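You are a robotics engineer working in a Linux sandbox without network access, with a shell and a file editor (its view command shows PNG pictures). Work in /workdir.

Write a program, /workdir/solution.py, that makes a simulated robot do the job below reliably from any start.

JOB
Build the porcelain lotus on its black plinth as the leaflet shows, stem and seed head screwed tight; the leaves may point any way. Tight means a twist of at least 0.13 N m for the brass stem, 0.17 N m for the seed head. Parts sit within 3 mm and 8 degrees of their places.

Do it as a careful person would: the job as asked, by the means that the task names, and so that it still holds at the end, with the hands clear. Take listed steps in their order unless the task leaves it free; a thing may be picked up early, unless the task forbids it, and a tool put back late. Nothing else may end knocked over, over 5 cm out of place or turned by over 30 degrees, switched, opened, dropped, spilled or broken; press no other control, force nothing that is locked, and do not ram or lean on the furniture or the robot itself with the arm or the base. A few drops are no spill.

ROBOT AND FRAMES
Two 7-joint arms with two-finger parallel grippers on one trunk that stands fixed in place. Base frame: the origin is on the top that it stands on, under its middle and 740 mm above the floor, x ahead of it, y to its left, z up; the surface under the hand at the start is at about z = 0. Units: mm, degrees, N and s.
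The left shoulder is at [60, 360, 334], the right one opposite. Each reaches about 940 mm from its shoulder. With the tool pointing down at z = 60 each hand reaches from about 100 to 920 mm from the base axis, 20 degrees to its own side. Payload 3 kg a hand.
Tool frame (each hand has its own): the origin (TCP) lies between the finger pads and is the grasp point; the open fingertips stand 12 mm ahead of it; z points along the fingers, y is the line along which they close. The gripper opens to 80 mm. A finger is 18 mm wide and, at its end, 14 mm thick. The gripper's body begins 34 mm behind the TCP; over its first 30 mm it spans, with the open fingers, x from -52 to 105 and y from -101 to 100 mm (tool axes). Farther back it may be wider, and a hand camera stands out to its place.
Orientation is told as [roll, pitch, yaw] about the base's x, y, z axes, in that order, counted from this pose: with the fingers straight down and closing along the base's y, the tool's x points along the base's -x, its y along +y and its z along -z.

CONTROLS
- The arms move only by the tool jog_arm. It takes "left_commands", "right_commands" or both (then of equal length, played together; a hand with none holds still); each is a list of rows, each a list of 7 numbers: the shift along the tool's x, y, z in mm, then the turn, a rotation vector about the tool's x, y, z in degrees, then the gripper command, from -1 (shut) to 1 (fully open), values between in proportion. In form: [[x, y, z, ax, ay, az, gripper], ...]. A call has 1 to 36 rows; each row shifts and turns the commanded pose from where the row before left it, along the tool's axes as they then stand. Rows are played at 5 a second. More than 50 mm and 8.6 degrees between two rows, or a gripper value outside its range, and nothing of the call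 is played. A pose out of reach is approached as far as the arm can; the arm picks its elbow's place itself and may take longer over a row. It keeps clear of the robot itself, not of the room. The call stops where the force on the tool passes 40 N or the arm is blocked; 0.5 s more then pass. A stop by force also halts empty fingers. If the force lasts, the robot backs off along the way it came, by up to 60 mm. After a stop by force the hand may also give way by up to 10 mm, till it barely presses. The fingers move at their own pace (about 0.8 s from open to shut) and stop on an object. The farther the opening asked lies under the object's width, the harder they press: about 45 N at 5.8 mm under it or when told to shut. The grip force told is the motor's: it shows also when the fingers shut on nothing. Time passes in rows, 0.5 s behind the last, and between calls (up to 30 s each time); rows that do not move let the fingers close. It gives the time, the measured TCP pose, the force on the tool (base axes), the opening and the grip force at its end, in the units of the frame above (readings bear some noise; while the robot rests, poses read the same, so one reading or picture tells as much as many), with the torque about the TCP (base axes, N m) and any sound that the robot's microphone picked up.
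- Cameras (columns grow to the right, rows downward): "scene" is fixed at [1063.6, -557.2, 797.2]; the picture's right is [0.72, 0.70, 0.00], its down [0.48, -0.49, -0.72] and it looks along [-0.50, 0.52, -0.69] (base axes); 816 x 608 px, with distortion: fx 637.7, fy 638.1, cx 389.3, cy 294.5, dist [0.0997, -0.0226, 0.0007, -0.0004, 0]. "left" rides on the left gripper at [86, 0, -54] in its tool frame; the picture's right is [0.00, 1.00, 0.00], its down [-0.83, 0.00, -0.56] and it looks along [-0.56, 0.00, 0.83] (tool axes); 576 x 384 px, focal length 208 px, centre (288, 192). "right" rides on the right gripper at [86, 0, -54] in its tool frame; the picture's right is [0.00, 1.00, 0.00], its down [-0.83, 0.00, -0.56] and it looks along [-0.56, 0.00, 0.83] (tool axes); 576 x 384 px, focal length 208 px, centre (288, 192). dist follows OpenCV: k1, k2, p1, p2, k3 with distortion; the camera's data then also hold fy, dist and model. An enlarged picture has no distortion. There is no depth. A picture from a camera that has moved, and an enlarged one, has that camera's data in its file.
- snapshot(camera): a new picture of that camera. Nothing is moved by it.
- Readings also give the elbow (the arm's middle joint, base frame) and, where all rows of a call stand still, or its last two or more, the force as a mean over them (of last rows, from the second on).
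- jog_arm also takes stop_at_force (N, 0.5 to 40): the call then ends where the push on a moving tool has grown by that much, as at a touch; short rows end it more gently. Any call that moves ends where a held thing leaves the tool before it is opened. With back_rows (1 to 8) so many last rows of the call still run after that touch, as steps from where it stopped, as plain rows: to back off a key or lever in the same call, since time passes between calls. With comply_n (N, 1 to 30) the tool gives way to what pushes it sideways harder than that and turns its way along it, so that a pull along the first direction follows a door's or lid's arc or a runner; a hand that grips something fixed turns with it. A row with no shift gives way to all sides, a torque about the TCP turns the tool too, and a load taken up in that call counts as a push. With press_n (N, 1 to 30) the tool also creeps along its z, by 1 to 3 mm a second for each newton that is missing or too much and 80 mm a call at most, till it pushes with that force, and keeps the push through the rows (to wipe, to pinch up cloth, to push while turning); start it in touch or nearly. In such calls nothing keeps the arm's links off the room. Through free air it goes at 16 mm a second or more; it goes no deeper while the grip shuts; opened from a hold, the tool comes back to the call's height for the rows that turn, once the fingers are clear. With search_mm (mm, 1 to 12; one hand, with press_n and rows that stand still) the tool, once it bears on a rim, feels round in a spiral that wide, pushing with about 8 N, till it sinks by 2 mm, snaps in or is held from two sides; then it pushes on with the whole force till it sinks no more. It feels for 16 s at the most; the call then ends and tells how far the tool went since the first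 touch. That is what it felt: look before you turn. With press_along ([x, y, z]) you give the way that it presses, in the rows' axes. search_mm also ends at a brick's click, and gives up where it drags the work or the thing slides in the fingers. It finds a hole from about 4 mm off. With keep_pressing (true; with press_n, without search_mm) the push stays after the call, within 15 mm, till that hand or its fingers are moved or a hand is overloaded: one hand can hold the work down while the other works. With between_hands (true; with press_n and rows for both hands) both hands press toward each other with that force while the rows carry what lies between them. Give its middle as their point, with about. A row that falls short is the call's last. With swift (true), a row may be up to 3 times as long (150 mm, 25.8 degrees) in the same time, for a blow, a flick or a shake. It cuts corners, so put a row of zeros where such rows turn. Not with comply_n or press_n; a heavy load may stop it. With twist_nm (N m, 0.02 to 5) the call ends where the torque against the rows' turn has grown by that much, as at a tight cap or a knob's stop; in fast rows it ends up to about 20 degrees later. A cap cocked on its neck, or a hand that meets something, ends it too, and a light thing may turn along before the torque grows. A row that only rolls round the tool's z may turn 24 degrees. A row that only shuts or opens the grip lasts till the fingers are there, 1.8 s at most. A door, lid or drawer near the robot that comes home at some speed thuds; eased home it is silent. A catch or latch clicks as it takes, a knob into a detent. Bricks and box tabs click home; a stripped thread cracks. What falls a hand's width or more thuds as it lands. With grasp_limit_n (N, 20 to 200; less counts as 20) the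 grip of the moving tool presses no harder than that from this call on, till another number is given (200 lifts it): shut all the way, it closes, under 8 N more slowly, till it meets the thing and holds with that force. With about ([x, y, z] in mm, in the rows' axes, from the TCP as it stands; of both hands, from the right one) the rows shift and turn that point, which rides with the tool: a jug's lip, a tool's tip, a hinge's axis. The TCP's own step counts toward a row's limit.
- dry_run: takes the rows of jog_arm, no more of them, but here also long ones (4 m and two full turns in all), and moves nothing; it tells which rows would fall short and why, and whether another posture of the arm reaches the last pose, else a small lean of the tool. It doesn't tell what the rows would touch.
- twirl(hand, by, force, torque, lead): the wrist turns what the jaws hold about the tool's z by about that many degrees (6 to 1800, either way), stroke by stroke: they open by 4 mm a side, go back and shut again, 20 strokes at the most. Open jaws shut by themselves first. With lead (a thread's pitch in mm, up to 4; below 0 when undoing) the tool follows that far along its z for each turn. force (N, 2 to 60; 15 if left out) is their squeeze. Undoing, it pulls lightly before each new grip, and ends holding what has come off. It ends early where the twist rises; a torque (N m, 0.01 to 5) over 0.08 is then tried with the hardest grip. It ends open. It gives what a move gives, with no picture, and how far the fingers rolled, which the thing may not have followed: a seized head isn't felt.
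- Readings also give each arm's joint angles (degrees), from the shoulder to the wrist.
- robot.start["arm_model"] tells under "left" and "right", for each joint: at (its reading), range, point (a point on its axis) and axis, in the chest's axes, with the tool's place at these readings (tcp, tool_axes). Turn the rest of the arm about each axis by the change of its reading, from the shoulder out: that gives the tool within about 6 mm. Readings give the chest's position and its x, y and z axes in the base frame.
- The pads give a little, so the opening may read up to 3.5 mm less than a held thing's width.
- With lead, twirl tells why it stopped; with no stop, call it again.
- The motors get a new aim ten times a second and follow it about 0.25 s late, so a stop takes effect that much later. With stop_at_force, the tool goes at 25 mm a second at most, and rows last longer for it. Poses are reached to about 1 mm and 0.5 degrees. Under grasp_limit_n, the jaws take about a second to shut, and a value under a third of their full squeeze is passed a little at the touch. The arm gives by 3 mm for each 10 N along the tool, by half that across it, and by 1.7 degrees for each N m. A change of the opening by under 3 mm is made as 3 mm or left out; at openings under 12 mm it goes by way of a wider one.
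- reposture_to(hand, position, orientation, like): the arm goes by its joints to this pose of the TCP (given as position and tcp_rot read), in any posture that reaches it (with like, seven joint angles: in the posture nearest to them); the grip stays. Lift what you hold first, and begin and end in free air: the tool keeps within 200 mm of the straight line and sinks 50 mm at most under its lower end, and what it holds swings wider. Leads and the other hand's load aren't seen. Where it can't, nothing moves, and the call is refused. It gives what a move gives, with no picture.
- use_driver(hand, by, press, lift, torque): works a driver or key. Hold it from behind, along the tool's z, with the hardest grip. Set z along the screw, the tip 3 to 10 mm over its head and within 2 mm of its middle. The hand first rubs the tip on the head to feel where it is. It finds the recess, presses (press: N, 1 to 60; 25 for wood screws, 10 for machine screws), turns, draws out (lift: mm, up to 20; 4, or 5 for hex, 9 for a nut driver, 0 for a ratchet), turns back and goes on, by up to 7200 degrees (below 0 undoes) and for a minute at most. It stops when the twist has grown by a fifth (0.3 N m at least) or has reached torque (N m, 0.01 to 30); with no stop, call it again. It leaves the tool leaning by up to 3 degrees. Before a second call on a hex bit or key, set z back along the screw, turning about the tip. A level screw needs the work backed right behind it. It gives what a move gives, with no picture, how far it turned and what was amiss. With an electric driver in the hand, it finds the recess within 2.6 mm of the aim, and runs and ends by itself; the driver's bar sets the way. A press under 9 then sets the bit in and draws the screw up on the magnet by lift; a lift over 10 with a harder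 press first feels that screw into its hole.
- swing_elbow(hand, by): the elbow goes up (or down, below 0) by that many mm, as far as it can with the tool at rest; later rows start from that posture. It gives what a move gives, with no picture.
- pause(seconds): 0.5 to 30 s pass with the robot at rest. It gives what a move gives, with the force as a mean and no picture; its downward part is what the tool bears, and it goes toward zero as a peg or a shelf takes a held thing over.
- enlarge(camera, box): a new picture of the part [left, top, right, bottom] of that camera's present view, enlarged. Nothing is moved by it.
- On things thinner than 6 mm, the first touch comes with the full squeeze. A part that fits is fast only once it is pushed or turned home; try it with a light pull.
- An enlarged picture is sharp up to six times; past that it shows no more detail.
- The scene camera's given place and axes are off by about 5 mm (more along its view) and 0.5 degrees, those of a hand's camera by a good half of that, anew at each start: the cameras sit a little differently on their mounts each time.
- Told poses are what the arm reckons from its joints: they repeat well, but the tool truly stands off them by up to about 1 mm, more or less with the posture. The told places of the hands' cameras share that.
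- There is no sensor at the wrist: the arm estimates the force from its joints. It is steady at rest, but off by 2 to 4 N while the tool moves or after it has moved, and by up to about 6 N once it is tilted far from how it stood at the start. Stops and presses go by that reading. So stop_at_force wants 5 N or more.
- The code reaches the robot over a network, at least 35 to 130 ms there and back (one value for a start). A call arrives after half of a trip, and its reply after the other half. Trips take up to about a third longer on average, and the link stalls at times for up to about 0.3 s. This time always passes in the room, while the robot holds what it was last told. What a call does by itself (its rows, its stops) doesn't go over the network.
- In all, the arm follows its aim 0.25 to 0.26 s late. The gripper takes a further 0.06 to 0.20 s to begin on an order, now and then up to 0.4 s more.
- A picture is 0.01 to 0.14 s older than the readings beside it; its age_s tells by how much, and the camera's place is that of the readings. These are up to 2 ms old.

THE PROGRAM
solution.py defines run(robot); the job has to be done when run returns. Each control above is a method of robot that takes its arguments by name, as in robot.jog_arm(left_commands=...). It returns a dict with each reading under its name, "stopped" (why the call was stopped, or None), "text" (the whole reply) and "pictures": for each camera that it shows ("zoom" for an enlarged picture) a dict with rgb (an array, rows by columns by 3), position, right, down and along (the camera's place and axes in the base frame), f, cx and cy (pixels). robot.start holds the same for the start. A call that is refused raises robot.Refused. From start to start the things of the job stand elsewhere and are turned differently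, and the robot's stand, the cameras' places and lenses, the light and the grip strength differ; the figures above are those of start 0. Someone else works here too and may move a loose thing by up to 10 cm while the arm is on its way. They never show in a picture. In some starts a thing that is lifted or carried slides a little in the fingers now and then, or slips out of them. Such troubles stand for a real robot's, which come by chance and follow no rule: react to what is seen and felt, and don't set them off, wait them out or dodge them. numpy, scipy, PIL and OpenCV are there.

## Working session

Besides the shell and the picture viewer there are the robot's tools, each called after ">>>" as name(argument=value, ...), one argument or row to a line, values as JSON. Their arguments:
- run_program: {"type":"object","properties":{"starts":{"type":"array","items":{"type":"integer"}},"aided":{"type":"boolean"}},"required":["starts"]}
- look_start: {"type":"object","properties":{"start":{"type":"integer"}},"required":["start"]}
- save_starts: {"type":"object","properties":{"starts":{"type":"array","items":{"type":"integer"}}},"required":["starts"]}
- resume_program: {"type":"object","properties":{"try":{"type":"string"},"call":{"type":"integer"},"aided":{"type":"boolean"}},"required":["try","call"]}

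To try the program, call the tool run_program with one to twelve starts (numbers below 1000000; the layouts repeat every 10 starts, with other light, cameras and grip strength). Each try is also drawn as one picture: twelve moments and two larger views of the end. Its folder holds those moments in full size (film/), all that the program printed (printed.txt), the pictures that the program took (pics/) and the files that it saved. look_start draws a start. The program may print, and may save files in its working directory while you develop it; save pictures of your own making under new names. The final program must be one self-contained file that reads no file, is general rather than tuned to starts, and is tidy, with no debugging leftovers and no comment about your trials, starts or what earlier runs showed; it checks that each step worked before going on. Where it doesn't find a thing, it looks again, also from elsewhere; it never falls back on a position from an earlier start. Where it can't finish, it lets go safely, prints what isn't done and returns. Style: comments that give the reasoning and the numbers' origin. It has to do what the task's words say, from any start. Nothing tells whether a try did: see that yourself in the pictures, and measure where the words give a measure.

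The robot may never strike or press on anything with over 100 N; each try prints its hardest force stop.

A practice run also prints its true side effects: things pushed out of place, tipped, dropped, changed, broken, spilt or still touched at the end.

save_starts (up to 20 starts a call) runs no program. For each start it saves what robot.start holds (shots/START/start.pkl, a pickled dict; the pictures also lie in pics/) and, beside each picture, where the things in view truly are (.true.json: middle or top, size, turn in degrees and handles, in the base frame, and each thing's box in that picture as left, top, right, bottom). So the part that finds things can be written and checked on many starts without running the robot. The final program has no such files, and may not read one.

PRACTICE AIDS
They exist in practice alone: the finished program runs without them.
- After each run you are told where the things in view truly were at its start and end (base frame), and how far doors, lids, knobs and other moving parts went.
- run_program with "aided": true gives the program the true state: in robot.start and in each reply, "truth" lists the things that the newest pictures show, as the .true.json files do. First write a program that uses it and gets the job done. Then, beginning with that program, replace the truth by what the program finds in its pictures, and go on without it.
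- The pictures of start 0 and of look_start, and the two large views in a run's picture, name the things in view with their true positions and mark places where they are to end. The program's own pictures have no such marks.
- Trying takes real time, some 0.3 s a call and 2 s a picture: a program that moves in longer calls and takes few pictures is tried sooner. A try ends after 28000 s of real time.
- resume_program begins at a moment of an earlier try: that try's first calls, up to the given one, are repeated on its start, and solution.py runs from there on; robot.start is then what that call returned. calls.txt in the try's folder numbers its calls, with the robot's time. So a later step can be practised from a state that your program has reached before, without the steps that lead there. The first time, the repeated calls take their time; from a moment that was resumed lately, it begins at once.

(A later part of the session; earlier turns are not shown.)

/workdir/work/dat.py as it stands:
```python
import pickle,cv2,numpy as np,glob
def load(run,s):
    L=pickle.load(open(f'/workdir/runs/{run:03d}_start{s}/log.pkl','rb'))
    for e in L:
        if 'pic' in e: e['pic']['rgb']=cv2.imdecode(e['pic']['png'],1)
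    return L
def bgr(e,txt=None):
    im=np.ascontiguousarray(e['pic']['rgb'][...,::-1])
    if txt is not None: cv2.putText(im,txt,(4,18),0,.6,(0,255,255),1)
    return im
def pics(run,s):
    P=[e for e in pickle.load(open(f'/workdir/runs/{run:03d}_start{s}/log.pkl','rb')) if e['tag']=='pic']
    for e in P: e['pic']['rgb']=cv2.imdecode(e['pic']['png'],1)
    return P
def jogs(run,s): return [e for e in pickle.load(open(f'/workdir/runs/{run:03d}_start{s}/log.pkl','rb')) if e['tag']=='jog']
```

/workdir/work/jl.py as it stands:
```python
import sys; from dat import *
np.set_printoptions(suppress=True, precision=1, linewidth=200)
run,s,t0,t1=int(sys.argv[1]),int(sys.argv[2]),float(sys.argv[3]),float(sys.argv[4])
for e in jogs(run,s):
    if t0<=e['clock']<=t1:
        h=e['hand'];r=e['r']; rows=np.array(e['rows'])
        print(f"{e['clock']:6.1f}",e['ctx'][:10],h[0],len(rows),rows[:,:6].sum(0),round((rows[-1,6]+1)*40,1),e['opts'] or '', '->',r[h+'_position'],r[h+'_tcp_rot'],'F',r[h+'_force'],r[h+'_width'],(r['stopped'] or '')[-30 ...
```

```bash
cd /workdir/work; python jl.py 31 4027 283 300 | cut -c1-200; echo; sed -n 80,104p ../runs/031_start4026/log.txt | grep -v "fit_plinth\|ALL" | cut -c1-230;  python jl.py 31 4026 262 295 | cut -c1-200
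```

```text
 283.4 let_go r 2 [  0.   0. -40.   0.  -0.  -0.] 25.1  -> [493.9, -6.3, 151.0] [0.1, 39.7, 10.4] F [0.9, 1.1, -0.7] 25.1 
 284.7 let_go r 4 [ 66.4   0.1 -80.    0.   -0.   -0. ] 25.1  -> [495.0, -6.5, 254.8] [0.1, 39.6, 10.4] F [0.5, 0.9, -0.7] 25.1 
 286.6 side_view r 6 [  41.8 -177.9  -72.3  -31.1  -21.8   -6.1] 80.0  -> [512.7, -199.9, 300.0] [31.7, 17.5, 10.2] F [1.1, 0.4, 0.6] 79.6 
 289.2  r 5 [  -1.6  -95.8 -130.8   28.1    1.6   10.5] 80.0  -> [560.2, -330.1, 387.0] [-0.1, 22.0, -0.1] F [1.1, 1.0, -0.3] 79.6 
 293.3 line_up r 8 [ 46.7 270.9 182.7 -17.5  18.   28.8] 32.0  -> [500.4, -30.3, 256.7] [0.2, 39.8, -33.5] F [0.5, 0.7, 0.4] 32.1 
 295.2 line_up r 7 [-85.6  -0.1 102.5  -0.    0.2   0.2] 32.0  -> [500.4, -30.1, 122.3] [0.1, 40.1, -33.9] F [-0.2, -0.9, 0.3] 32.1 
 296.5 pick_up r 1 [-1.1  0.1 23.3  0.1 -0.1 -0. ] 32.0  -> [492.7, -24.1, 112.8] [0.7, 41.6, -33.6] F [6.0, -5.0, 20.3] 32.1 
 297.4 pick_up r 1 [-2.4 -0.9  9.6  0.6 -1.6  0.2] 32.0  -> [493.0, -23.0, 112.9] [1.3, 42.4, -32.9] F [1.2, -0.1, 1.5] 32.1 d pose is now the measured one
 299.1 let_go r 1 [0. 0. 0. 0. 0. 0.] 40.1  -> [493.4, -23.9, 112.8] [1.1, 41.6, -33.1] F [1.3, -1.5, 3.0] 40.1 

[ 260.8]   #39 inspect 0.50 large leaf [469.97  39.81  81.8 ] ax [ 0.   0.  57.3] yaw -1.5 TRUE [516.0, 41.0, 87.0] yaw 2.0 tilt 4
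[ 263.3]   grasp right [469.97  39.81  99.3 ] -1 [-0. 40.  0.] out [0. 0. 0.]
[ 268.9]   #42 line_up 0.38 large leaf [470.87  39.84  81.8 ] ax [ 0.   0.  57.3] yaw -2.4 TRUE [516.0, 41.0, 87.0] yaw 2.0 tilt 4
[ 272.1]    jog pick_up right stopped in row 1 (right hand): the force on the tool changed [] [] [480.3, 40.1, 110.6] [-1.2, -1.1, 1.6] 31.6
[ 273.3] SETBACK in pick_up something is in the way to the large leaf
[ 280.4]   #43 inspect 0.48 large leaf [470.17  40.17  59.29] ax [ 0.   0.  57.3] yaw -2.8 TRUE [516.0, 39.0, 68.0] yaw -2.0 tilt 5
[ 283.0]   grasp right [470.17  40.17  76.79] -33 [ 0. 40. -0.] out [0. 0. 0.]
[ 290.3]   #46 line_up 0.48 large leaf [470.61  40.01  59.29] ax [ 0.   0.  57.3] yaw -2.3 TRUE [516.0, 39.0, 68.0] yaw -2.0 tilt 5
[ 292.6]    jog pick_up right stopped in row 1 (right hand): the force on the tool passed  [] [] [493.6, 27.8, 112.8] [-1.2, -0.8, 0.6] 32.3
[ 292.6] SETBACK in pick_up the right hand did not get through: stopped in row 1 (right hand): the force on the tool passed its limit at 45 N (the readings are from after the stop); the commanded pose is now the measured one
[ 301.4]   #47 inspect 0.51 large leaf [470.91  39.77  64.38] ax [ 0.   0.  57.3] yaw -5.9 TRUE [516.0, 38.0, 68.0] yaw -2.0 tilt 5
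[ 301.4] == 3 bead elbows [[148.0, -341.9, 648.1], [165.0, 355.9, 643.1]]
 263.3  r 5 [   2.5 -143.5 -145.1   28.     2.    10.4] 80.0  -> [560.0, -329.8, 387.7] [0.1, 22.1, -0.1] F [-1.1, 0.4, -0.3] 79.8 
 267.1 line_up r 9 [-18.3 367.8 142.6  -0.7  17.8   1.3] 32.0  -> [508.4, 38.9, 254.5] [-0.4, 40.0, -1.6] F [-1.5, -1.5, 0.4] 31.6 
 268.9 line_up r 6 [-70.3   0.3  83.6  -0.3  -0.   -0.1] 32.0  -> [509.0, 39.5, 145.2] [0.3, 40.1, -1.2] F [-1.6, 0.9, 1.1] 31.6 
 270.2 pick_up r 1 [-0.3 -0.8 24.3  0.2 -0.2  0.3] 32.0  -> [492.8, 38.3, 126.3] [0.3, 40.2, -1.2] F [-2.1, -0.5, 1.0] 31.6 
 272.1 pick_up r 1 [-0.7  0.9 31.8  0.1 -0.2  0.2] 32.0 {'stop_at_force': 10} -> [480.3, 40.1, 110.6] [-0.2, 40.1, -1.6] F [-1.2, -1.1, 1.6] 31.6 , as far along as the tool got
 273.3 pick_up r 3 [  0.   -0.6 -45.3  -0.1  -0.1  -0.1] 32.0  -> [509.5, 38.4, 144.9] [-0.1, 39.7, -1.8] F [-2.2, -0.2, -0.5] 31.6 
 274.3 let_go r 1 [0. 0. 0. 0. 0. 0.] 39.6  -> [509.5, 38.5, 144.8] [-0.1, 39.7, -1.8] F [-2.2, -0.1, -0.5] 39.8 
 275.3 let_go r 2 [  0.  -0. -40.   0.  -0.   0.] 39.6  -> [534.8, 38.0, 175.9] [-0.1, 39.7, -1.8] F [-2.6, -0.9, -0.6] 39.8 
 276.5 let_go r 3 [ 50.5  -0.1 -60.9   0.   -0.    0. ] 39.6  -> [535.1, 38.0, 255.5] [-0.1, 39.5, -1.8] F [-2.4, -0.6, -0.3] 39.8 
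 278.9 clear_hand r 9 [  42.7 -367.6 -128.2    0.8  -17.5   -1.5] 80.0  -> [560.5, -331.3, 386.7] [0.5, 22.1, 0.5] F [-1.3, -1.0, -0.2] 79.7 
 280.4 side_view r 5 [  1.1 157.3 130.5 -27.7  -2.2 -10.2] 80.0  -> [513.4, -149.5, 298.4] [31.4, 17.5, 10.1] F [-0.6, -1.3, -0.3] 79.7 
 283.0  r 5 [   4.6 -142.3 -146.2   28.     1.9   10.3] 80.0  -> [558.9, -329.5, 388.7] [-0.2, 21.8, -0.3] F [-1.5, 1.7, -0.5] 79.7 
 287.6 line_up r 9 [ 53.4 319.6 189.1 -17.   18.1  27.8] 32.0  -> [501.8, 18.7, 255.0] [0.1, 40.0, -32.9] F [-1.0, -1.0, 1.3] 32.3 
 290.3 line_up r 7 [-85.3   0.8 101.1   0.2   0.   -0.1] 32.0  -> [502.7, 19.3, 123.6] [0.0, 40.1, -32.4] F [-2.1, -0.5, -0.3] 32.3 
 291.6 pick_up r 1 [-0.8  0.2 25.3 -0.3 -0.2  0.4] 32.0  -> [494.5, 26.4, 112.6] [0.7, 41.6, -32.6] F [1.4, -7.0, 24.3] 32.3 
 292.6 pick_up r 1 [-2.3 -1.6 10.   0.6 -1.6  0.2] 32.0  -> [493.6, 27.8, 112.8] [1.0, 42.4, -32.2] F [-1.2, -0.8, 0.6] 32.3 d pose is now the measured one
 293.6 let_go r 1 [0. 0. 0. 0. 0. 0.] 40.3  -> [494.9, 27.0, 112.7] [0.6, 41.8, -32.6] F [-1.2, -1.4, 1.5] 40.5 
 294.6 let_go r 2 [  0.  -0. -40.  -0.  -0.   0.] 40.3  -> [516.3, 11.5, 142.5] [0.5, 41.6, -32.7] F [-0.8, 0.0, 0.4] 40.5 
```

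```bash
cd /workdir/work; sed -n 203,222p ../runs/031_start4028/log.txt | grep -v "fit_plinth\|ALL" | cut -c1-250; python jl.py 31 4028 556 580 | cut -c1-220; echo; sed -n 90,99p ../runs/031_start4028/log.txt | grep -v "fit_plinth\|ALL" | cut -c1-250; python jl.py 31 4028 294 301 | cut -c1-220; grep -n -i "thud\|crack\|break\|shatter" ../runs/031_start4028/log.txt | head -3 | cut -c1-250
```

```text
[ 538.6] == 7 widest ring elbows [[141.0, -349.1, 650.1], [166.0, 355.9, 643.0]]
[ 546.5]   #105 recognise widest ring at [418.   385.04  20.  ] 0.85 widest ring [421.93 382.41  10.  ] ax [-0.  -0.  57.3] yaw 7.6 TRUE [424.0, 381.0, 32.0] yaw 98.0 tilt 0
[ 550.5]   #106 true_up 0.68 sepal ring [468.29  -9.7  128.  ] ax [ 0.   0.  57.3] yaw 18.7 TRUE [469.0, -8.0, 135.0] yaw 91.0 tilt 4
[ 550.5]   grasp left [421.93 382.41  30.  ] 0 [ 0. -0.  0.] out [0. 0. 0.]
[ 557.0]   #107 line_up 0.71 widest ring [421.63 380.82  10.  ] ax [-0.  -0.  57.3] yaw 7.5 TRUE [424.0, 381.0, 32.0] yaw 98.0 tilt 0
[ 565.7]    jog pick_up left stopped in row 1 (left hand): the force on the tool changed  [] [] [421.7, 380.9, 29.2] [-0.5, -0.1, 2.4] 20.9
[ 570.0]     picked widest ring [ 0.17  0.   19.2 ] ax [  0.   -0.  -57.3] yaw 0.0 w 17.1 33.8
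[ 573.2]    jog approach left stopped in row 13 (left hand): the held thing left the tool; [] [] [532.7, -18.0, 248.9] [-1.0, -0.8, -0.1] 0.0
[ 573.2] SETBACK in approach the widest ring slipped out
[ 580.7]   #108 inspect 0.18 widest ring [468.24  -8.34 136.47] ax [-0.8  -0.33 57.29] yaw 35.2 TRUE [-11645.0, -9861.0, -60752.0] yaw -127.0 tilt 123
 557.0 line_up l 8 [  0.2  -0.2 164.8  -0.2  -0.1  -0.2] 25.0  -> [422.5, 383.1, 90.3] [0.1, 0.0, 0.3] F [-0.4, 0.2, 0.6] 25.5 
 558.5 pick_up l 1 [ 0.4 -2.4 25.4  0.1  0.   0.3] 25.0  -> [421.8, 381.2, 64.7] [0.1, -0.1, -0.2] F [-0.4, 0.0, 1.3] 25.5 
 560.4 pick_up l 1 [ 0.2 -0.4 31.7  0.1  0.1 -0.2] 25.0 {'stop_at_force': 10} -> [421.7, 380.9, 33.4] [0.1, 0.0, 0.3] F [-0.1, 1.3, 2.3] 25.5 
 561.2 pick_up l 1 [ 0.1 -0.1  3.4  0.1 -0.   0.3] 25.0  -> [421.9, 380.0, 30.2] [0.1, 0.0, -0.2] F [-0.6, 1.1, 2.0] 25.5 
 562.1 pick_up l 1 [ 0.3  0.8  0.2  0.1  0.  -0.2] 25.0  -> [421.6, 381.0, 30.2] [0.1, 0.0, -0.1] F [-0.5, 0.1, 1.7] 25.5 
 563.3 pick_up l 1 [0. 0. 0. 0. 0. 0.] 0.0 {'grasp_limit_n': 200} -> [421.6, 381.0, 30.2] [0.1, -0.1, -0.1] F [-0.6, 0.2, 1.7] 17.1 
 564.6 pick_up l 1 [0. 0. 0. 0. 0. 0.] 20.6  -> [421.6, 381.0, 30.2] [0.1, 0.0, -0.1] F [-0.7, 0.0, 1.9] 20.9 
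 565.7 pick_up l 1 [-0.  -0.   3.   0.1  0.  -0.1] 20.6 {'stop_at_force': 6} -> [421.7, 380.9, 29.2] [0.1, 0.0, -0.1] F [-0.5, -0.1, 2.4] 20.9 , as far along as the tool got
 567.1 pick_up l 1 [0. 0. 0. 0. 0. 0.] 0.0  -> [421.8, 380.8, 29.2] [0.0, 0.0, -0.1] F [-0.5, 0.0, 2.4] 17.1 
 568.2 pick_up l 2 [  0.   0. -14.   0.   0.   0.] 0.0  -> [421.4, 380.9, 43.4] [0.1, 0.0, -0.2] F [-0.2, 0.0, -0.3] 17.1 
 570.0 pick_up l 6 [  -0.     0.4 -211.6   -0.    -0.     0. ] 0.0  -> [421.2, 382.8, 253.9] [0.1, 0.0, -0.1] F [-0.7, 0.5, -1.6] 17.1 
 573.2 approach l 13 [-129.2 -394.2   11.3    0.1   -0.     5.9] 0.0  -> [532.7, -18.0, 248.9] [-0.2, 0.0, -5.9] F [-1.0, -0.8, -0.1] 0.0 d pose is now the measured one
 574.7 let_go l 1 [0. 0. 0. 0. 0. 0.] 8.0  -> [532.9, -17.8, 249.1] [-0.2, 0.0, -5.9] F [-0.6, -0.6, -0.2] 8.0 
 575.7 let_go l 2 [  0.  -0. -40.  -0.  -0.  -0.] 8.0  -> [532.5, -17.9, 289.0] [-0.2, 0.0, -5.9] F [0.3, 0.4, -0.4] 8.0 
 578.9 clear_hand l 9 [ 10.3 348.4 -99.    0.9  22.   -5.8] 80.0  -> [559.2, 328.9, 387.0] [0.0, 21.9, 0.1] F [-0.4, 0.1, 0.4] 79.8 

[ 285.5]   #45 recognise large leaf at [ 608.   -346.21   20.  ] 0.76 large leaf [ 610.88 -280.62   10.  ] ax [ 0.   0.  57.3] yaw -92.5 TRUE [608.0, -327.0, 17.0] yaw -92.0 tilt 0
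[ 285.5]   grasp right [ 610.88 -280.62   27.5 ] -82 [-0. 40. -0.] out [0. 0. 0.]
[ 292.8]   #46 line_up 0.66 large leaf [ 609.89 -280.88   10.  ] ax [ 0.   0.  57.3] yaw -92.9 TRUE [608.0, -327.0, 17.0] yaw -92.0 tilt 0
[ 300.4]    jog pick_up right stopped in row 4 (right hand): the held thing left the tool; [] [] [609.4, -282.4, 164.9] [0.4, -0.4, 0.0] 0.0
[ 300.4] SETBACK in pick_up the large leaf slipped out
 294.2 pick_up r 1 [-1.2 -1.4 25.   0.3  0.   0.2] 32.0  -> [613.3, -303.5, 54.6] [-0.1, 40.0, -82.7] F [3.4, -1.8, 0.3] 32.7 
 296.1 pick_up r 1 [ 0.1 -0.4 32.5  0.  -0.  -0.2] 32.0 {'stop_at_force': 10} -> [610.1, -281.9, 29.4] [-0.2, 40.0, -82.7] F [2.3, -1.7, -0.2] 32.7 
 296.9 pick_up r 1 [-0.4 -0.1  2.1 -0.1 -0.  -0.2] 32.0  -> [609.6, -280.9, 27.4] [-0.2, 40.0, -82.7] F [1.6, -1.9, -1.1] 32.7 
 298.0 pick_up r 1 [0. 0. 0. 0. 0. 0.] 0.0 {'grasp_limit_n': 200} -> [609.5, -280.9, 27.4] [0.4, 40.0, -82.3] F [1.6, -1.0, -0.7] 16.7 
 299.0 pick_up r 2 [  9.    0.1 -10.7   0.   -0.   -0. ] 0.0  -> [609.8, -281.4, 41.6] [0.4, 40.0, -82.3] F [1.1, -1.8, -1.2] 16.7 
 300.4 pick_up r 6 [ 137.2    1.1 -163.5    0.    -0.    -0. ] 0.0  -> [609.4, -282.4, 164.9] [0.4, 39.9, -82.4] F [0.4, -0.4, 0.0] 0.0 d pose is now the measured one
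```

```bash
cd /workdir/work; sed -n 203,300p ../runs/031_start139/log.txt | grep -v "fit_plinth\|ALL\|inspect" | cut -c1-230; python jl.py 31 139 564 573 | cut -c1-220;  python jl.py 31 139 608 619 | cut -c1-220
```

```text
[ 546.1]   #106 recognise narrow ring at [612.   358.04  20.  ] 0.82 narrow ring [608.58 358.19  10.  ] ax [-0.   0.  57.3] yaw 7.9 TRUE [607.0, 361.0, 26.0] yaw 111.0 tilt 0
[ 550.6]   #107 true_up 0.75 wide ring [471.36 -10.65 155.  ] ax [ 0.   0.  57.3] yaw 25.6 TRUE [471.0, -10.0, 175.0] yaw 116.0 tilt 4
[ 550.6]   grasp left [608.58 358.19  32.5 ] 0 [-0. -0.  0.] out [0. 0. 0.]
[ 558.5]   #108 line_up 0.71 narrow ring [607.94 358.77  10.  ] ax [-0.   0.  57.3] yaw 8.6 TRUE [607.0, 361.0, 26.0] yaw 111.0 tilt 0
[ 568.8]    jog pick_up left stopped in row 1 (left hand): the force on the tool changed  [] [] [607.1, 359.0, 29.9] [0.6, 1.1, 3.0] 19.8
[ 572.5]    jog pick_up left stopped in row 5 (left hand): the held thing left the tool;  [] [] [607.5, 358.7, 186.6] [0.8, 0.2, 1.5] 0.0
[ 572.5] SETBACK in pick_up the narrow ring slipped out
[ 591.9]   #115 recognise narrow ring at [608.   349.07  20.  ] 0.81 narrow ring [603.87 349.16  10.  ] ax [-0.   0.  57.3] yaw 9.1 TRUE [603.0, 351.0, 26.0] yaw 113.0 tilt 0
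[ 596.4]   #116 true_up 0.74 wide ring [471.12 -10.69 155.  ] ax [ 0.   0.  57.3] yaw 25.6 TRUE [471.0, -10.0, 175.0] yaw 116.0 tilt 4
[ 596.4]   grasp left [603.87 349.16  32.5 ] -30 [ 0. -0.  0.] out [0. 0. 0.]
[ 605.0]   #117 line_up 0.68 narrow ring [603.19 349.76  10.  ] ax [-0.   0.  57.3] yaw 9.4 TRUE [603.0, 351.0, 26.0] yaw 113.0 tilt 0
[ 614.5]    jog pick_up left stopped in row 1 (left hand): the force on the tool changed  [] [] [603.9, 349.7, 29.8] [1.9, 1.7, 1.2] 19.6
[ 618.3]    jog pick_up left stopped in row 6 (left hand): the held thing left the tool;  [] [] [604.0, 349.4, 218.6] [1.4, 0.8, 0.5] 0.0
[ 618.3] SETBACK in pick_up the narrow ring slipped out
[ 636.0]   #124 recognise narrow ring at [570.   270.11  20.  ] 0.29 narrow ring [571.66 272.11  30.  ] ax [-0.  -0.  57.3] yaw 30.4 TRUE [570.0, 271.0, 25.0] yaw -167.0 tilt 178
[ 642.7]   #126 recognise narrow ring at [469.86  -8.13 192.  ] 0.00 None TRUE [570.0, 271.0, 25.0] yaw -167.0 tilt 178
[ 658.2]   #130 recognise narrow ring at [469.86  -8.13 192.  ] 0.00 None TRUE [570.0, 271.0, 25.0] yaw -167.0 tilt 178
[ 673.9]   #134 recognise narrow ring at [572.   270.07  20.  ] 0.30 narrow ring [572.87 272.31  24.51] ax [-0.  -0.  57.3] yaw 32.3 TRUE [570.0, 271.0, 25.0] yaw -167.0 tilt 178
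[ 681.9]   #136 recognise narrow ring at [469.86  -8.13 192.  ] 0.00 None TRUE [570.0, 271.0, 25.0] yaw -167.0 tilt 178
[ 697.3]   #140 recognise narrow ring at [570.   269.36  20.  ] 0.38 narrow ring [579.12 269.61  29.23] ax [-28.45   8.76  48.95] yaw 37.9 TRUE [570.0, 271.0, 25.0] yaw -167.0 tilt 178
[ 699.9]   #141 true_up 0.74 wide ring [471.28 -10.52 155.  ] ax [ 0.   0.  57.3] yaw 25.6 TRUE [471.0, -10.0, 175.0] yaw 116.0 tilt 4
[ 699.9]   grasp left [567.95 273.04  48.45] -20 [  1.58 -31.27   0.  ] out [0. 0. 0.]
[ 707.8]   #142 line_up 0.19 narrow ring [579.87 270.42  29.23] ax [-28.52   8.54  48.95] yaw 38.4 TRUE [570.0, 271.0, 25.0] yaw -167.0 tilt 178
[ 707.8] SETBACK in line_up the narrow ring is no longer where it was
[ 730.2]   #149 recognise narrow ring at [568.   268.94  20.  ] 0.29 narrow ring [571.84 271.93  30.  ] ax [-0.  -0.  57.3] yaw 31.3 TRUE [570.0, 271.0, 25.0] yaw -167.0 tilt 178
[ 738.2]   #151 recognise narrow ring at [469.73  -8.01 192.  ] 0.00 None TRUE [570.0, 271.0, 25.0] yaw -167.0 tilt 178
[ 754.4]   #155 recognise narrow ring at [469.73  -8.01 192.  ] 0.00 None TRUE [570.0, 271.0, 25.0] yaw -167.0 tilt 178
[ 770.6]   #159 recognise narrow ring at [572.   270.26  20.  ] 0.31 narrow ring [571.72 272.42  30.  ] ax [-0.   0.  57.3] yaw 42.7 TRUE [570.0, 271.0, 25.0] yaw -167.0 tilt 178
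[ 777.8]   #161 recognise narrow ring at [469.73  -8.01 192.  ] 0.00 None TRUE [570.0, 271.0, 25.0] yaw -167.0 tilt 178
[ 792.8]   #165 recognise narrow ring at [570.   267.94  20.  ] 0.00 None TRUE [570.0, 271.0, 25.0] yaw -167.0 tilt 178
[ 797.2]   #167 recognise narrow ring at [470.   193.94  20.  ] 0.00 None TRUE [570.0, 271.0, 25.0] yaw -167.0 tilt 178
[ 802.8]   #169 recognise narrow ring at [469.73  -8.01 192.  ] 0.00 None TRUE [570.0, 271.0, 25.0] yaw -167.0 tilt 178
[ 818.2]   #173 recognise narrow ring at [570.   265.94  20.  ] 0.28 narrow ring [571.77 272.13  30.  ] ax [ 0.  -0.  57.3] yaw 34.6 TRUE [570.0, 271.0, 25.0] yaw -167.0 tilt 178
[ 826.0]   #175 recognise narrow ring at [469.73  -8.01 192.  ] 0.00 None TRUE [570.0, 271.0, 25.0] yaw -167.0 tilt 178
[ 826.0] SETBACK in find no narrow ring is to be seen
[ 845.2]   #182 recognise narrow ring at [570.   270.24  20.  ] 0.32 narrow ring [571.87 271.96  30.  ] ax [-0.   0.  57.3] yaw 42.4 TRUE [570.0, 271.0, 25.0] yaw -167.0 tilt 178
[ 852.2]   #184 recognise narrow ring at [469.55  -8.08 192.  ] 0.00 None TRUE [570.0, 271.0, 25.0] yaw -167.0 tilt 178
[ 867.9]   #188 recognise narrow ring at [469.55  -8.08 192.  ] 0.00 None TRUE [570.0, 271.0, 25.0] yaw -167.0 tilt 178
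[ 881.0]   UNWIND right [ 559.3 -330.1  387.6] [  1.   4.   2. 103.   1.  95.   3.] None
[ 884.2]   #192 recognise narrow ring at [572.   270.06  20.  ] 0.37 narrow ring [579.57 269.55  29.59] ax [-29.77   9.55  48.01] yaw 37.6 TRUE [570.0, 271.0, 25.0] yaw -167.0 tilt 178
[ 887.5]   #193 true_up 0.74 wide ring [471.24 -10.44 155.  ] ax [ 0.   0.  57.3] yaw 25.5 TRUE [471.0, -10.0, 175.0] yaw 116.0 tilt 4
[ 887.5]   grasp left [567.88 273.3   48.45] 10 [-15.41 -29.26  -0.  ] out [0. 0. 0.]
[ 896.0]   #194 line_up 0.18 narrow ring [583.32 269.42  29.59] ax [-29.73   9.67  48.01] yaw 37.3 TRUE [570.0, 271.0, 25.0] yaw -167.0 tilt 178
[ 896.0] SETBACK in line_up the narrow ring is no longer where it was
 564.4 pick_up l 1 [-0.3 -0.3  0.6  0.2 -0.3  0.4] 24.0  -> [608.6, 358.3, 32.2] [-0.1, -0.3, -0.2] F [1.5, 1.7, 1.1] 24.2 
 565.2 pick_up l 1 [ 0.7  0.5 -0.3 -0.1  0.3 -0.2] 24.0  -> [607.0, 359.4, 33.0] [0.2, 0.3, -0.1] F [1.3, 0.6, 0.6] 24.2 
 566.3 pick_up l 1 [0. 0. 0. 0. 0. 0.] 0.0 {'grasp_limit_n': 200} -> [607.0, 359.3, 32.8] [0.2, 0.3, -0.1] F [1.3, 0.6, 0.6] 16.8 
 567.6 pick_up l 1 [0. 0. 0. 0. 0. 0.] 20.3  -> [607.0, 359.2, 32.8] [0.2, 0.3, -0.1] F [1.3, 0.7, 0.6] 19.8 
 568.8 pick_up l 1 [-0.  -0.   5.5  0.2 -0.3 -0.1] 20.3 {'stop_at_force': 6} -> [607.1, 359.0, 29.9] [0.0, -0.1, 0.2] F [0.6, 1.1, 3.0] 19.8 , as far along as the tool got
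 569.8 pick_up l 1 [0. 0. 0. 0. 0. 0.] 0.0  -> [607.1, 359.0, 29.9] [0.0, -0.1, 0.2] F [0.7, 1.5, 2.2] 17.2 
 570.9 pick_up l 2 [ -0.  -0. -14.   0.  -0.  -0.] 0.0  -> [607.8, 358.9, 43.3] [0.0, -0.1, 0.2] F [1.0, 2.8, -0.2] 17.2 
 572.5 pick_up l 6 [  -0.4   -0.  -211.7    0.    -0.    -0. ] 0.0  -> [607.5, 358.7, 186.6] [0.0, -0.1, 0.2] F [0.8, 0.2, 1.5] 0.0 d pose is now the measured one
 608.5 pick_up l 1 [-0.8  0.1 32.  -0.1 -0.1  0.4] 24.0 {'stop_at_force': 10} -> [602.9, 349.6, 35.2] [0.2, -0.1, -30.2] F [1.0, 0.9, 2.6] 24.3 
 609.3 pick_up l 1 [-0.2  0.3  2.7  0.2  0.1 -0.2] 24.0  -> [604.3, 350.5, 32.9] [-0.2, 0.1, -30.2] F [1.7, 1.8, 3.0] 24.3 
 610.1 pick_up l 1 [ 0.6 -1.2  0.4 -0.2 -0.1 -0.2] 24.0  -> [602.2, 349.3, 32.0] [0.1, -0.1, -29.8] F [1.7, 1.7, 1.3] 24.3 
 611.0 pick_up l 1 [-0.6  0.9 -0.5  0.1  0.1  0.2] 24.0  -> [603.6, 349.6, 33.3] [0.1, -0.1, -29.8] F [0.6, 1.2, 0.6] 24.3 
 612.0 pick_up l 1 [0. 0. 0. 0. 0. 0.] 0.0 {'grasp_limit_n': 200} -> [603.5, 349.6, 33.1] [0.1, -0.1, -29.8] F [0.6, 1.3, 0.6] 16.6 
 613.4 pick_up l 1 [0. 0. 0. 0. 0. 0.] 20.1  -> [603.5, 349.6, 33.1] [0.1, -0.1, -29.8] F [0.6, 1.2, 0.6] 19.6 
 614.5 pick_up l 1 [ 0.  -0.   5.5  0.1  0.1  0.2] 20.1 {'stop_at_force': 6} -> [603.9, 349.7, 29.8] [0.1, -0.1, -30.3] F [1.9, 1.7, 1.2] 19.6 , as far along as the tool got
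 615.6 pick_up l 1 [0. 0. 0. 0. 0. 0.] 0.0  -> [603.9, 349.7, 29.8] [0.1, -0.1, -30.3] F [2.0, 1.9, 0.9] 16.9 
 616.6 pick_up l 2 [ -0.   0. -14.   0.   0.   0.] 0.0  -> [603.4, 349.5, 43.8] [0.1, -0.1, -30.3] F [2.0, 2.9, 0.2] 16.9 
 618.3 pick_up l 6 [  -0.4    0.4 -211.2    0.     0.     0. ] 0.0  -> [604.0, 349.4, 218.6] [0.1, -0.1, -30.3] F [1.4, 0.8, 0.5] 0.0 d pose is now the measured one
```

```bash
cd /workdir/work; cat st_slip.py st_slide.py; grep -H "left the tool" ../runs/0*/log.txt | grep " jog " | sed 's/..\/runs\///; s/\/log.txt:/ /; s/(.*hand): the held thing left the tool;//; s/stopped in//' | cut -c1-150
```

```text
import sys,glob,re
from dat import *
np.set_printoptions(suppress=True, precision=0, linewidth=220)
for d in sorted(glob.glob('../runs/0*_start*/log.pkl')):
    run,s=map(int,re.search(r'(\d+)_start(\d+)',d).groups())
    if run<int(sys.argv[1]): continue
    L=pickle.load(open(d,'rb')); t0=None; step=None; n=0; path=0
    for i,e in enumerate(L):
        if e['tag']=='pic': step=e.get('step'); continue
        if e['tag']!='jog': continue
        h=e['hand']; r=e['r']; p=np.array(r[h+'_position'])
        if e['ctx']=='pick_up' and 'grasp_limit_n' in e['opts']: t0,p0,h0,path,last=e['clock'],p,h,0,p; n+=1; continue
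        if t0 and h==h0:
            path+=np.linalg.norm(p-last); last=p
            if e['rows'][0][6]>-.99: t0=None
            elif r[h+'_width']<3 or 'left the tool' in (r['stopped'] or ''):
                nxt=[x for x in L[i:] if x['tag']=='pic'][:1]
                key={'stem':'brass','large leaf':'large','small leaf':'small lotus','wide ring':'wide p','smallest ring':'smallest'}.get(step[1],step[1].split()[0])
                T=[(t['centre'],t['tilt']) for x in [x for x in L[i:] if x['tag']=='pic'][:6] for t in (x['truth'] or []) if key in t['name']][-1:]
                print(run,s,step,'pick',n,e['ctx'],f"{e['clock']-t0:.1f}s path {path:.0f} from",p0,'at',p,T); t0=None
import sys,glob,re
from dat import *
from scipy.spatial.transform import Rotation
np.set_printoptions(suppress=True, precision=1, linewidth=220)
D=np.diag([-1.,1,-1]); KEY={'stem':'brass','large leaf':'large','small leaf':'small lotus','wide ring':'wide p','smallest ring':'smallest','bead':'bead'}
tot={}
for d in sorted(glob.glob('../runs/0*_start*/log.pkl')):
    run,s=map(int,re.search(r'(\d+)_start(\d+)',d).groups())
    if run<int(sys.argv[1]): continue
    L=pickle.load(open(d,'rb')); truth=None; ref=None; out=[]
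    for e in L:
        if e['tag']=='pic':
            if e['ctx'].endswith('line_up'): truth=e['truth']; step=e['step']
            if e['ctx'].endswith('look_in_hand') and ref is not None:
                T=[t for t in e['truth'] if key in t['name']]
                if not T: continue
                t=min(T,key=lambda t:np.linalg.norm(np.array(t['centre'])-e['p']))
                rel=e['R'].T@(np.array(t['centre'])-e['p']); dd=rel-ref; ref=rel
                if np.linalg.norm(dd)>2.6: out.append(f"{step[1]} {e['clock']-t0:.0f}s {dd}")
        elif e['tag']=='jog' and e['ctx']=='pick_up' and e['rows'][0][6]<-.99 and not np.any(np.array(e['rows'])[:,:6]) and truth:
            h=e['hand']; p=np.array(e['r'][h+'_position']); R=Rotation.from_euler('xyz',e['r'][h+'_tcp_rot'],degrees=True).as_matrix()@D
            key=KEY.get(step[1],step[1].split()[0]); T=[t for t in truth if key in t['name']]
            if not T: ref=None; continue
            t=min(T,key=lambda t:np.linalg.norm(np.array(t['centre'])-p)); ref=R.T@(np.array(t['centre'])-p); t0=e['clock']
    print(run,s,' | '.join(out)[:260])
018_start40 [  38.3]    jog pick_up right  row 2  [] [] [401.9, -235.9, 255.1] [-0.7, -0.1, 0.8] 0.0
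019_start41 [ 145.2]    jog tighten_foot right  row 1  [] [] [457.0, -54.1, 47.5] [0.7, -4.1, 2.3] 0.0
019_start41 [ 223.1]    jog swivel right  row 3  [] [] [443.7, -39.9, 45.4] [-0.2, -3.4, 2.9] 0.0
019_start41 [ 414.3]    jog swivel right  row 4  [] [] [404.8, -27.1, 44.6] [0.2, -4.0, 3.0] 0.0
019_start46 [ 223.3]    jog swivel right  row 4  [] [] [424.7, 27.2, 46.5] [4.1, -0.5, 0.0] 0.0
019_start47 [ 152.2]    jog tighten_foot right  row 1  [] [] [466.5, -46.2, 46.2] [-0.2, -2.8, 0.3] 0.0
019_start47 [ 318.3]    jog tighten_foot right  row 1  [] [] [438.2, -26.2, 45.2] [1.8, -3.0, 0.8] 0.0
019_start48 [ 224.6]    jog tighten_foot right  row 1  [] [] [453.8, -34.6, 45.2] [0.9, -3.0, 0.1] 0.7
019_start48 [ 858.3]    jog put_back left  row 1   [] [] [436.1, 6.7, 249.9] [-1.1, -1.4, -1.3] 0.0
020_start52 [ 520.0]    jog approach left  row 2   [] [] [466.0, 37.2, 246.4] [1.9, 1.5, 1.3] 0.0
020_start58 [ 576.5]    jog pick_up left  row 5   [] [] [659.7, 382.4, 189.0] [-0.2, 0.2, 0.9] 0.0
021_start1001 [ 658.7]    jog pick_up left  row 2   [] [] [395.8, 388.6, 43.5] [-0.4, 0.3, 1.7] 0.0
021_start1003 [1101.4]    jog pick_up right  row 2  [] [] [501.2, -34.9, 222.6] [-1.5, 3.8, -2.6] 45.5
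021_start1005 [ 763.4]    jog pick_up left  row 5   [] [] [614.5, 238.2, 208.5] [1.0, 0.4, -0.7] 0.0
021_start1005 [ 925.3]    jog pick_up left  row 5   [] [] [595.1, 356.5, 208.4] [0.7, 0.5, -0.8] 0.0
021_start1006 [ 706.1]    jog pick_up left  row 5   [] [] [468.0, 146.2, 201.4] [0.4, 0.4, -1.4] 0.0
021_start1006 [ 792.7]    jog pick_up left  row 5   [] [] [616.1, 429.5, 197.5] [0.1, 0.1, -0.3] 0.0
022_start71 [ 541.4]    jog pick_up left  row 6   [] [] [593.5, 394.7, 240.3] [-0.2, -1.0, 1.0] 0.0
022_start77 [ 524.6]    jog pick_up left  row 2   [] [] [594.7, 223.9, 43.9] [0.1, 0.2, 0.1] 0.0
024_start2001 [ 681.4]    jog pick_up left  row 5   [] [] [609.8, 153.1, 185.3] [-1.1, -0.3, 0.7] 0.0
024_start2004 [ 373.4]    jog  left  row 6   [] [] [624.4, 191.5, 59.8] [-1.0, 1.2, 0.3] 0.0
024_start2004 [ 803.5]    jog pick_up left  row 6   [] [] [671.0, 256.7, 239.3] [0.5, 0.9, -1.2] 0.0
025_start2010 [ 129.3]    jog pick_up left  row 5   [] [] [369.6, 352.8, 208.1] [-0.1, 0.4, 0.9] 0.0
025_start2010 [ 424.9]    jog pick_up left  row 4   [] [] [468.9, 426.5, 142.1] [1.0, -0.1, 1.7] 0.0
025_start2011 [ 616.0]    jog pick_up left  row 1   [] [] [375.3, 252.9, 51.3] [-1.8, 2.1, 0.1] 0.0
025_start2015 [ 571.8]    jog  right  row 6  [] [] [394.3, -394.6, 54.3] [1.2, -1.4, -0.5] 0.0
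025_start2015 [ 735.1]    jog  right  row 1  [] [] [656.2, -212.2, 34.1] [-0.3, 0.3, 0.7] 0.0
025_start2015 [ 763.6]    jog  right  row 6  [] [] [491.6, -303.3, 255.4] [0.6, -0.3, -0.7] 0.0
027_start3012 [ 326.1]    jog thread left  row 1   [] [] [473.0, 38.6, 141.1] [-0.6, -1.1, -3.2] 0.0
029_start122 [ 458.5]    jog pick_up left  row 5   [] [] [398.7, 385.7, 186.4] [1.6, -1.8, -0.6] 0.0
029_start125 [ 336.8]    jog pick_up right  row 4  [] [] [509.7, -285.0, 153.7] [0.8, -0.2, 0.1] 0.0
029_start125 [ 511.1]    jog pick_up left  row 6   [] [] [390.5, 344.6, 255.0] [-1.0, 1.1, -0.7] 0.0
030_start4011 [ 900.3]    jog pick_up left  row 2   [] [] [635.5, 402.2, 49.5] [-0.4, -1.8, 1.0] 0.0
031_start139 [ 572.5]    jog pick_up left  row 5   [] [] [607.5, 358.7, 186.6] [0.8, 0.2, 1.5] 0.0
031_start139 [ 618.3]    jog pick_up left  row 6   [] [] [604.0, 349.4, 218.6] [1.4, 0.8, 0.5] 0.0
031_start4028 [ 300.4]    jog pick_up right  row 4  [] [] [609.4, -282.4, 164.9] [0.4, -0.4, 0.0] 0.0
031_start4028 [ 573.2]    jog approach left  row 13  [] [] [532.7, -18.0, 248.9] [-1.0, -0.8, -0.1] 0.0
```

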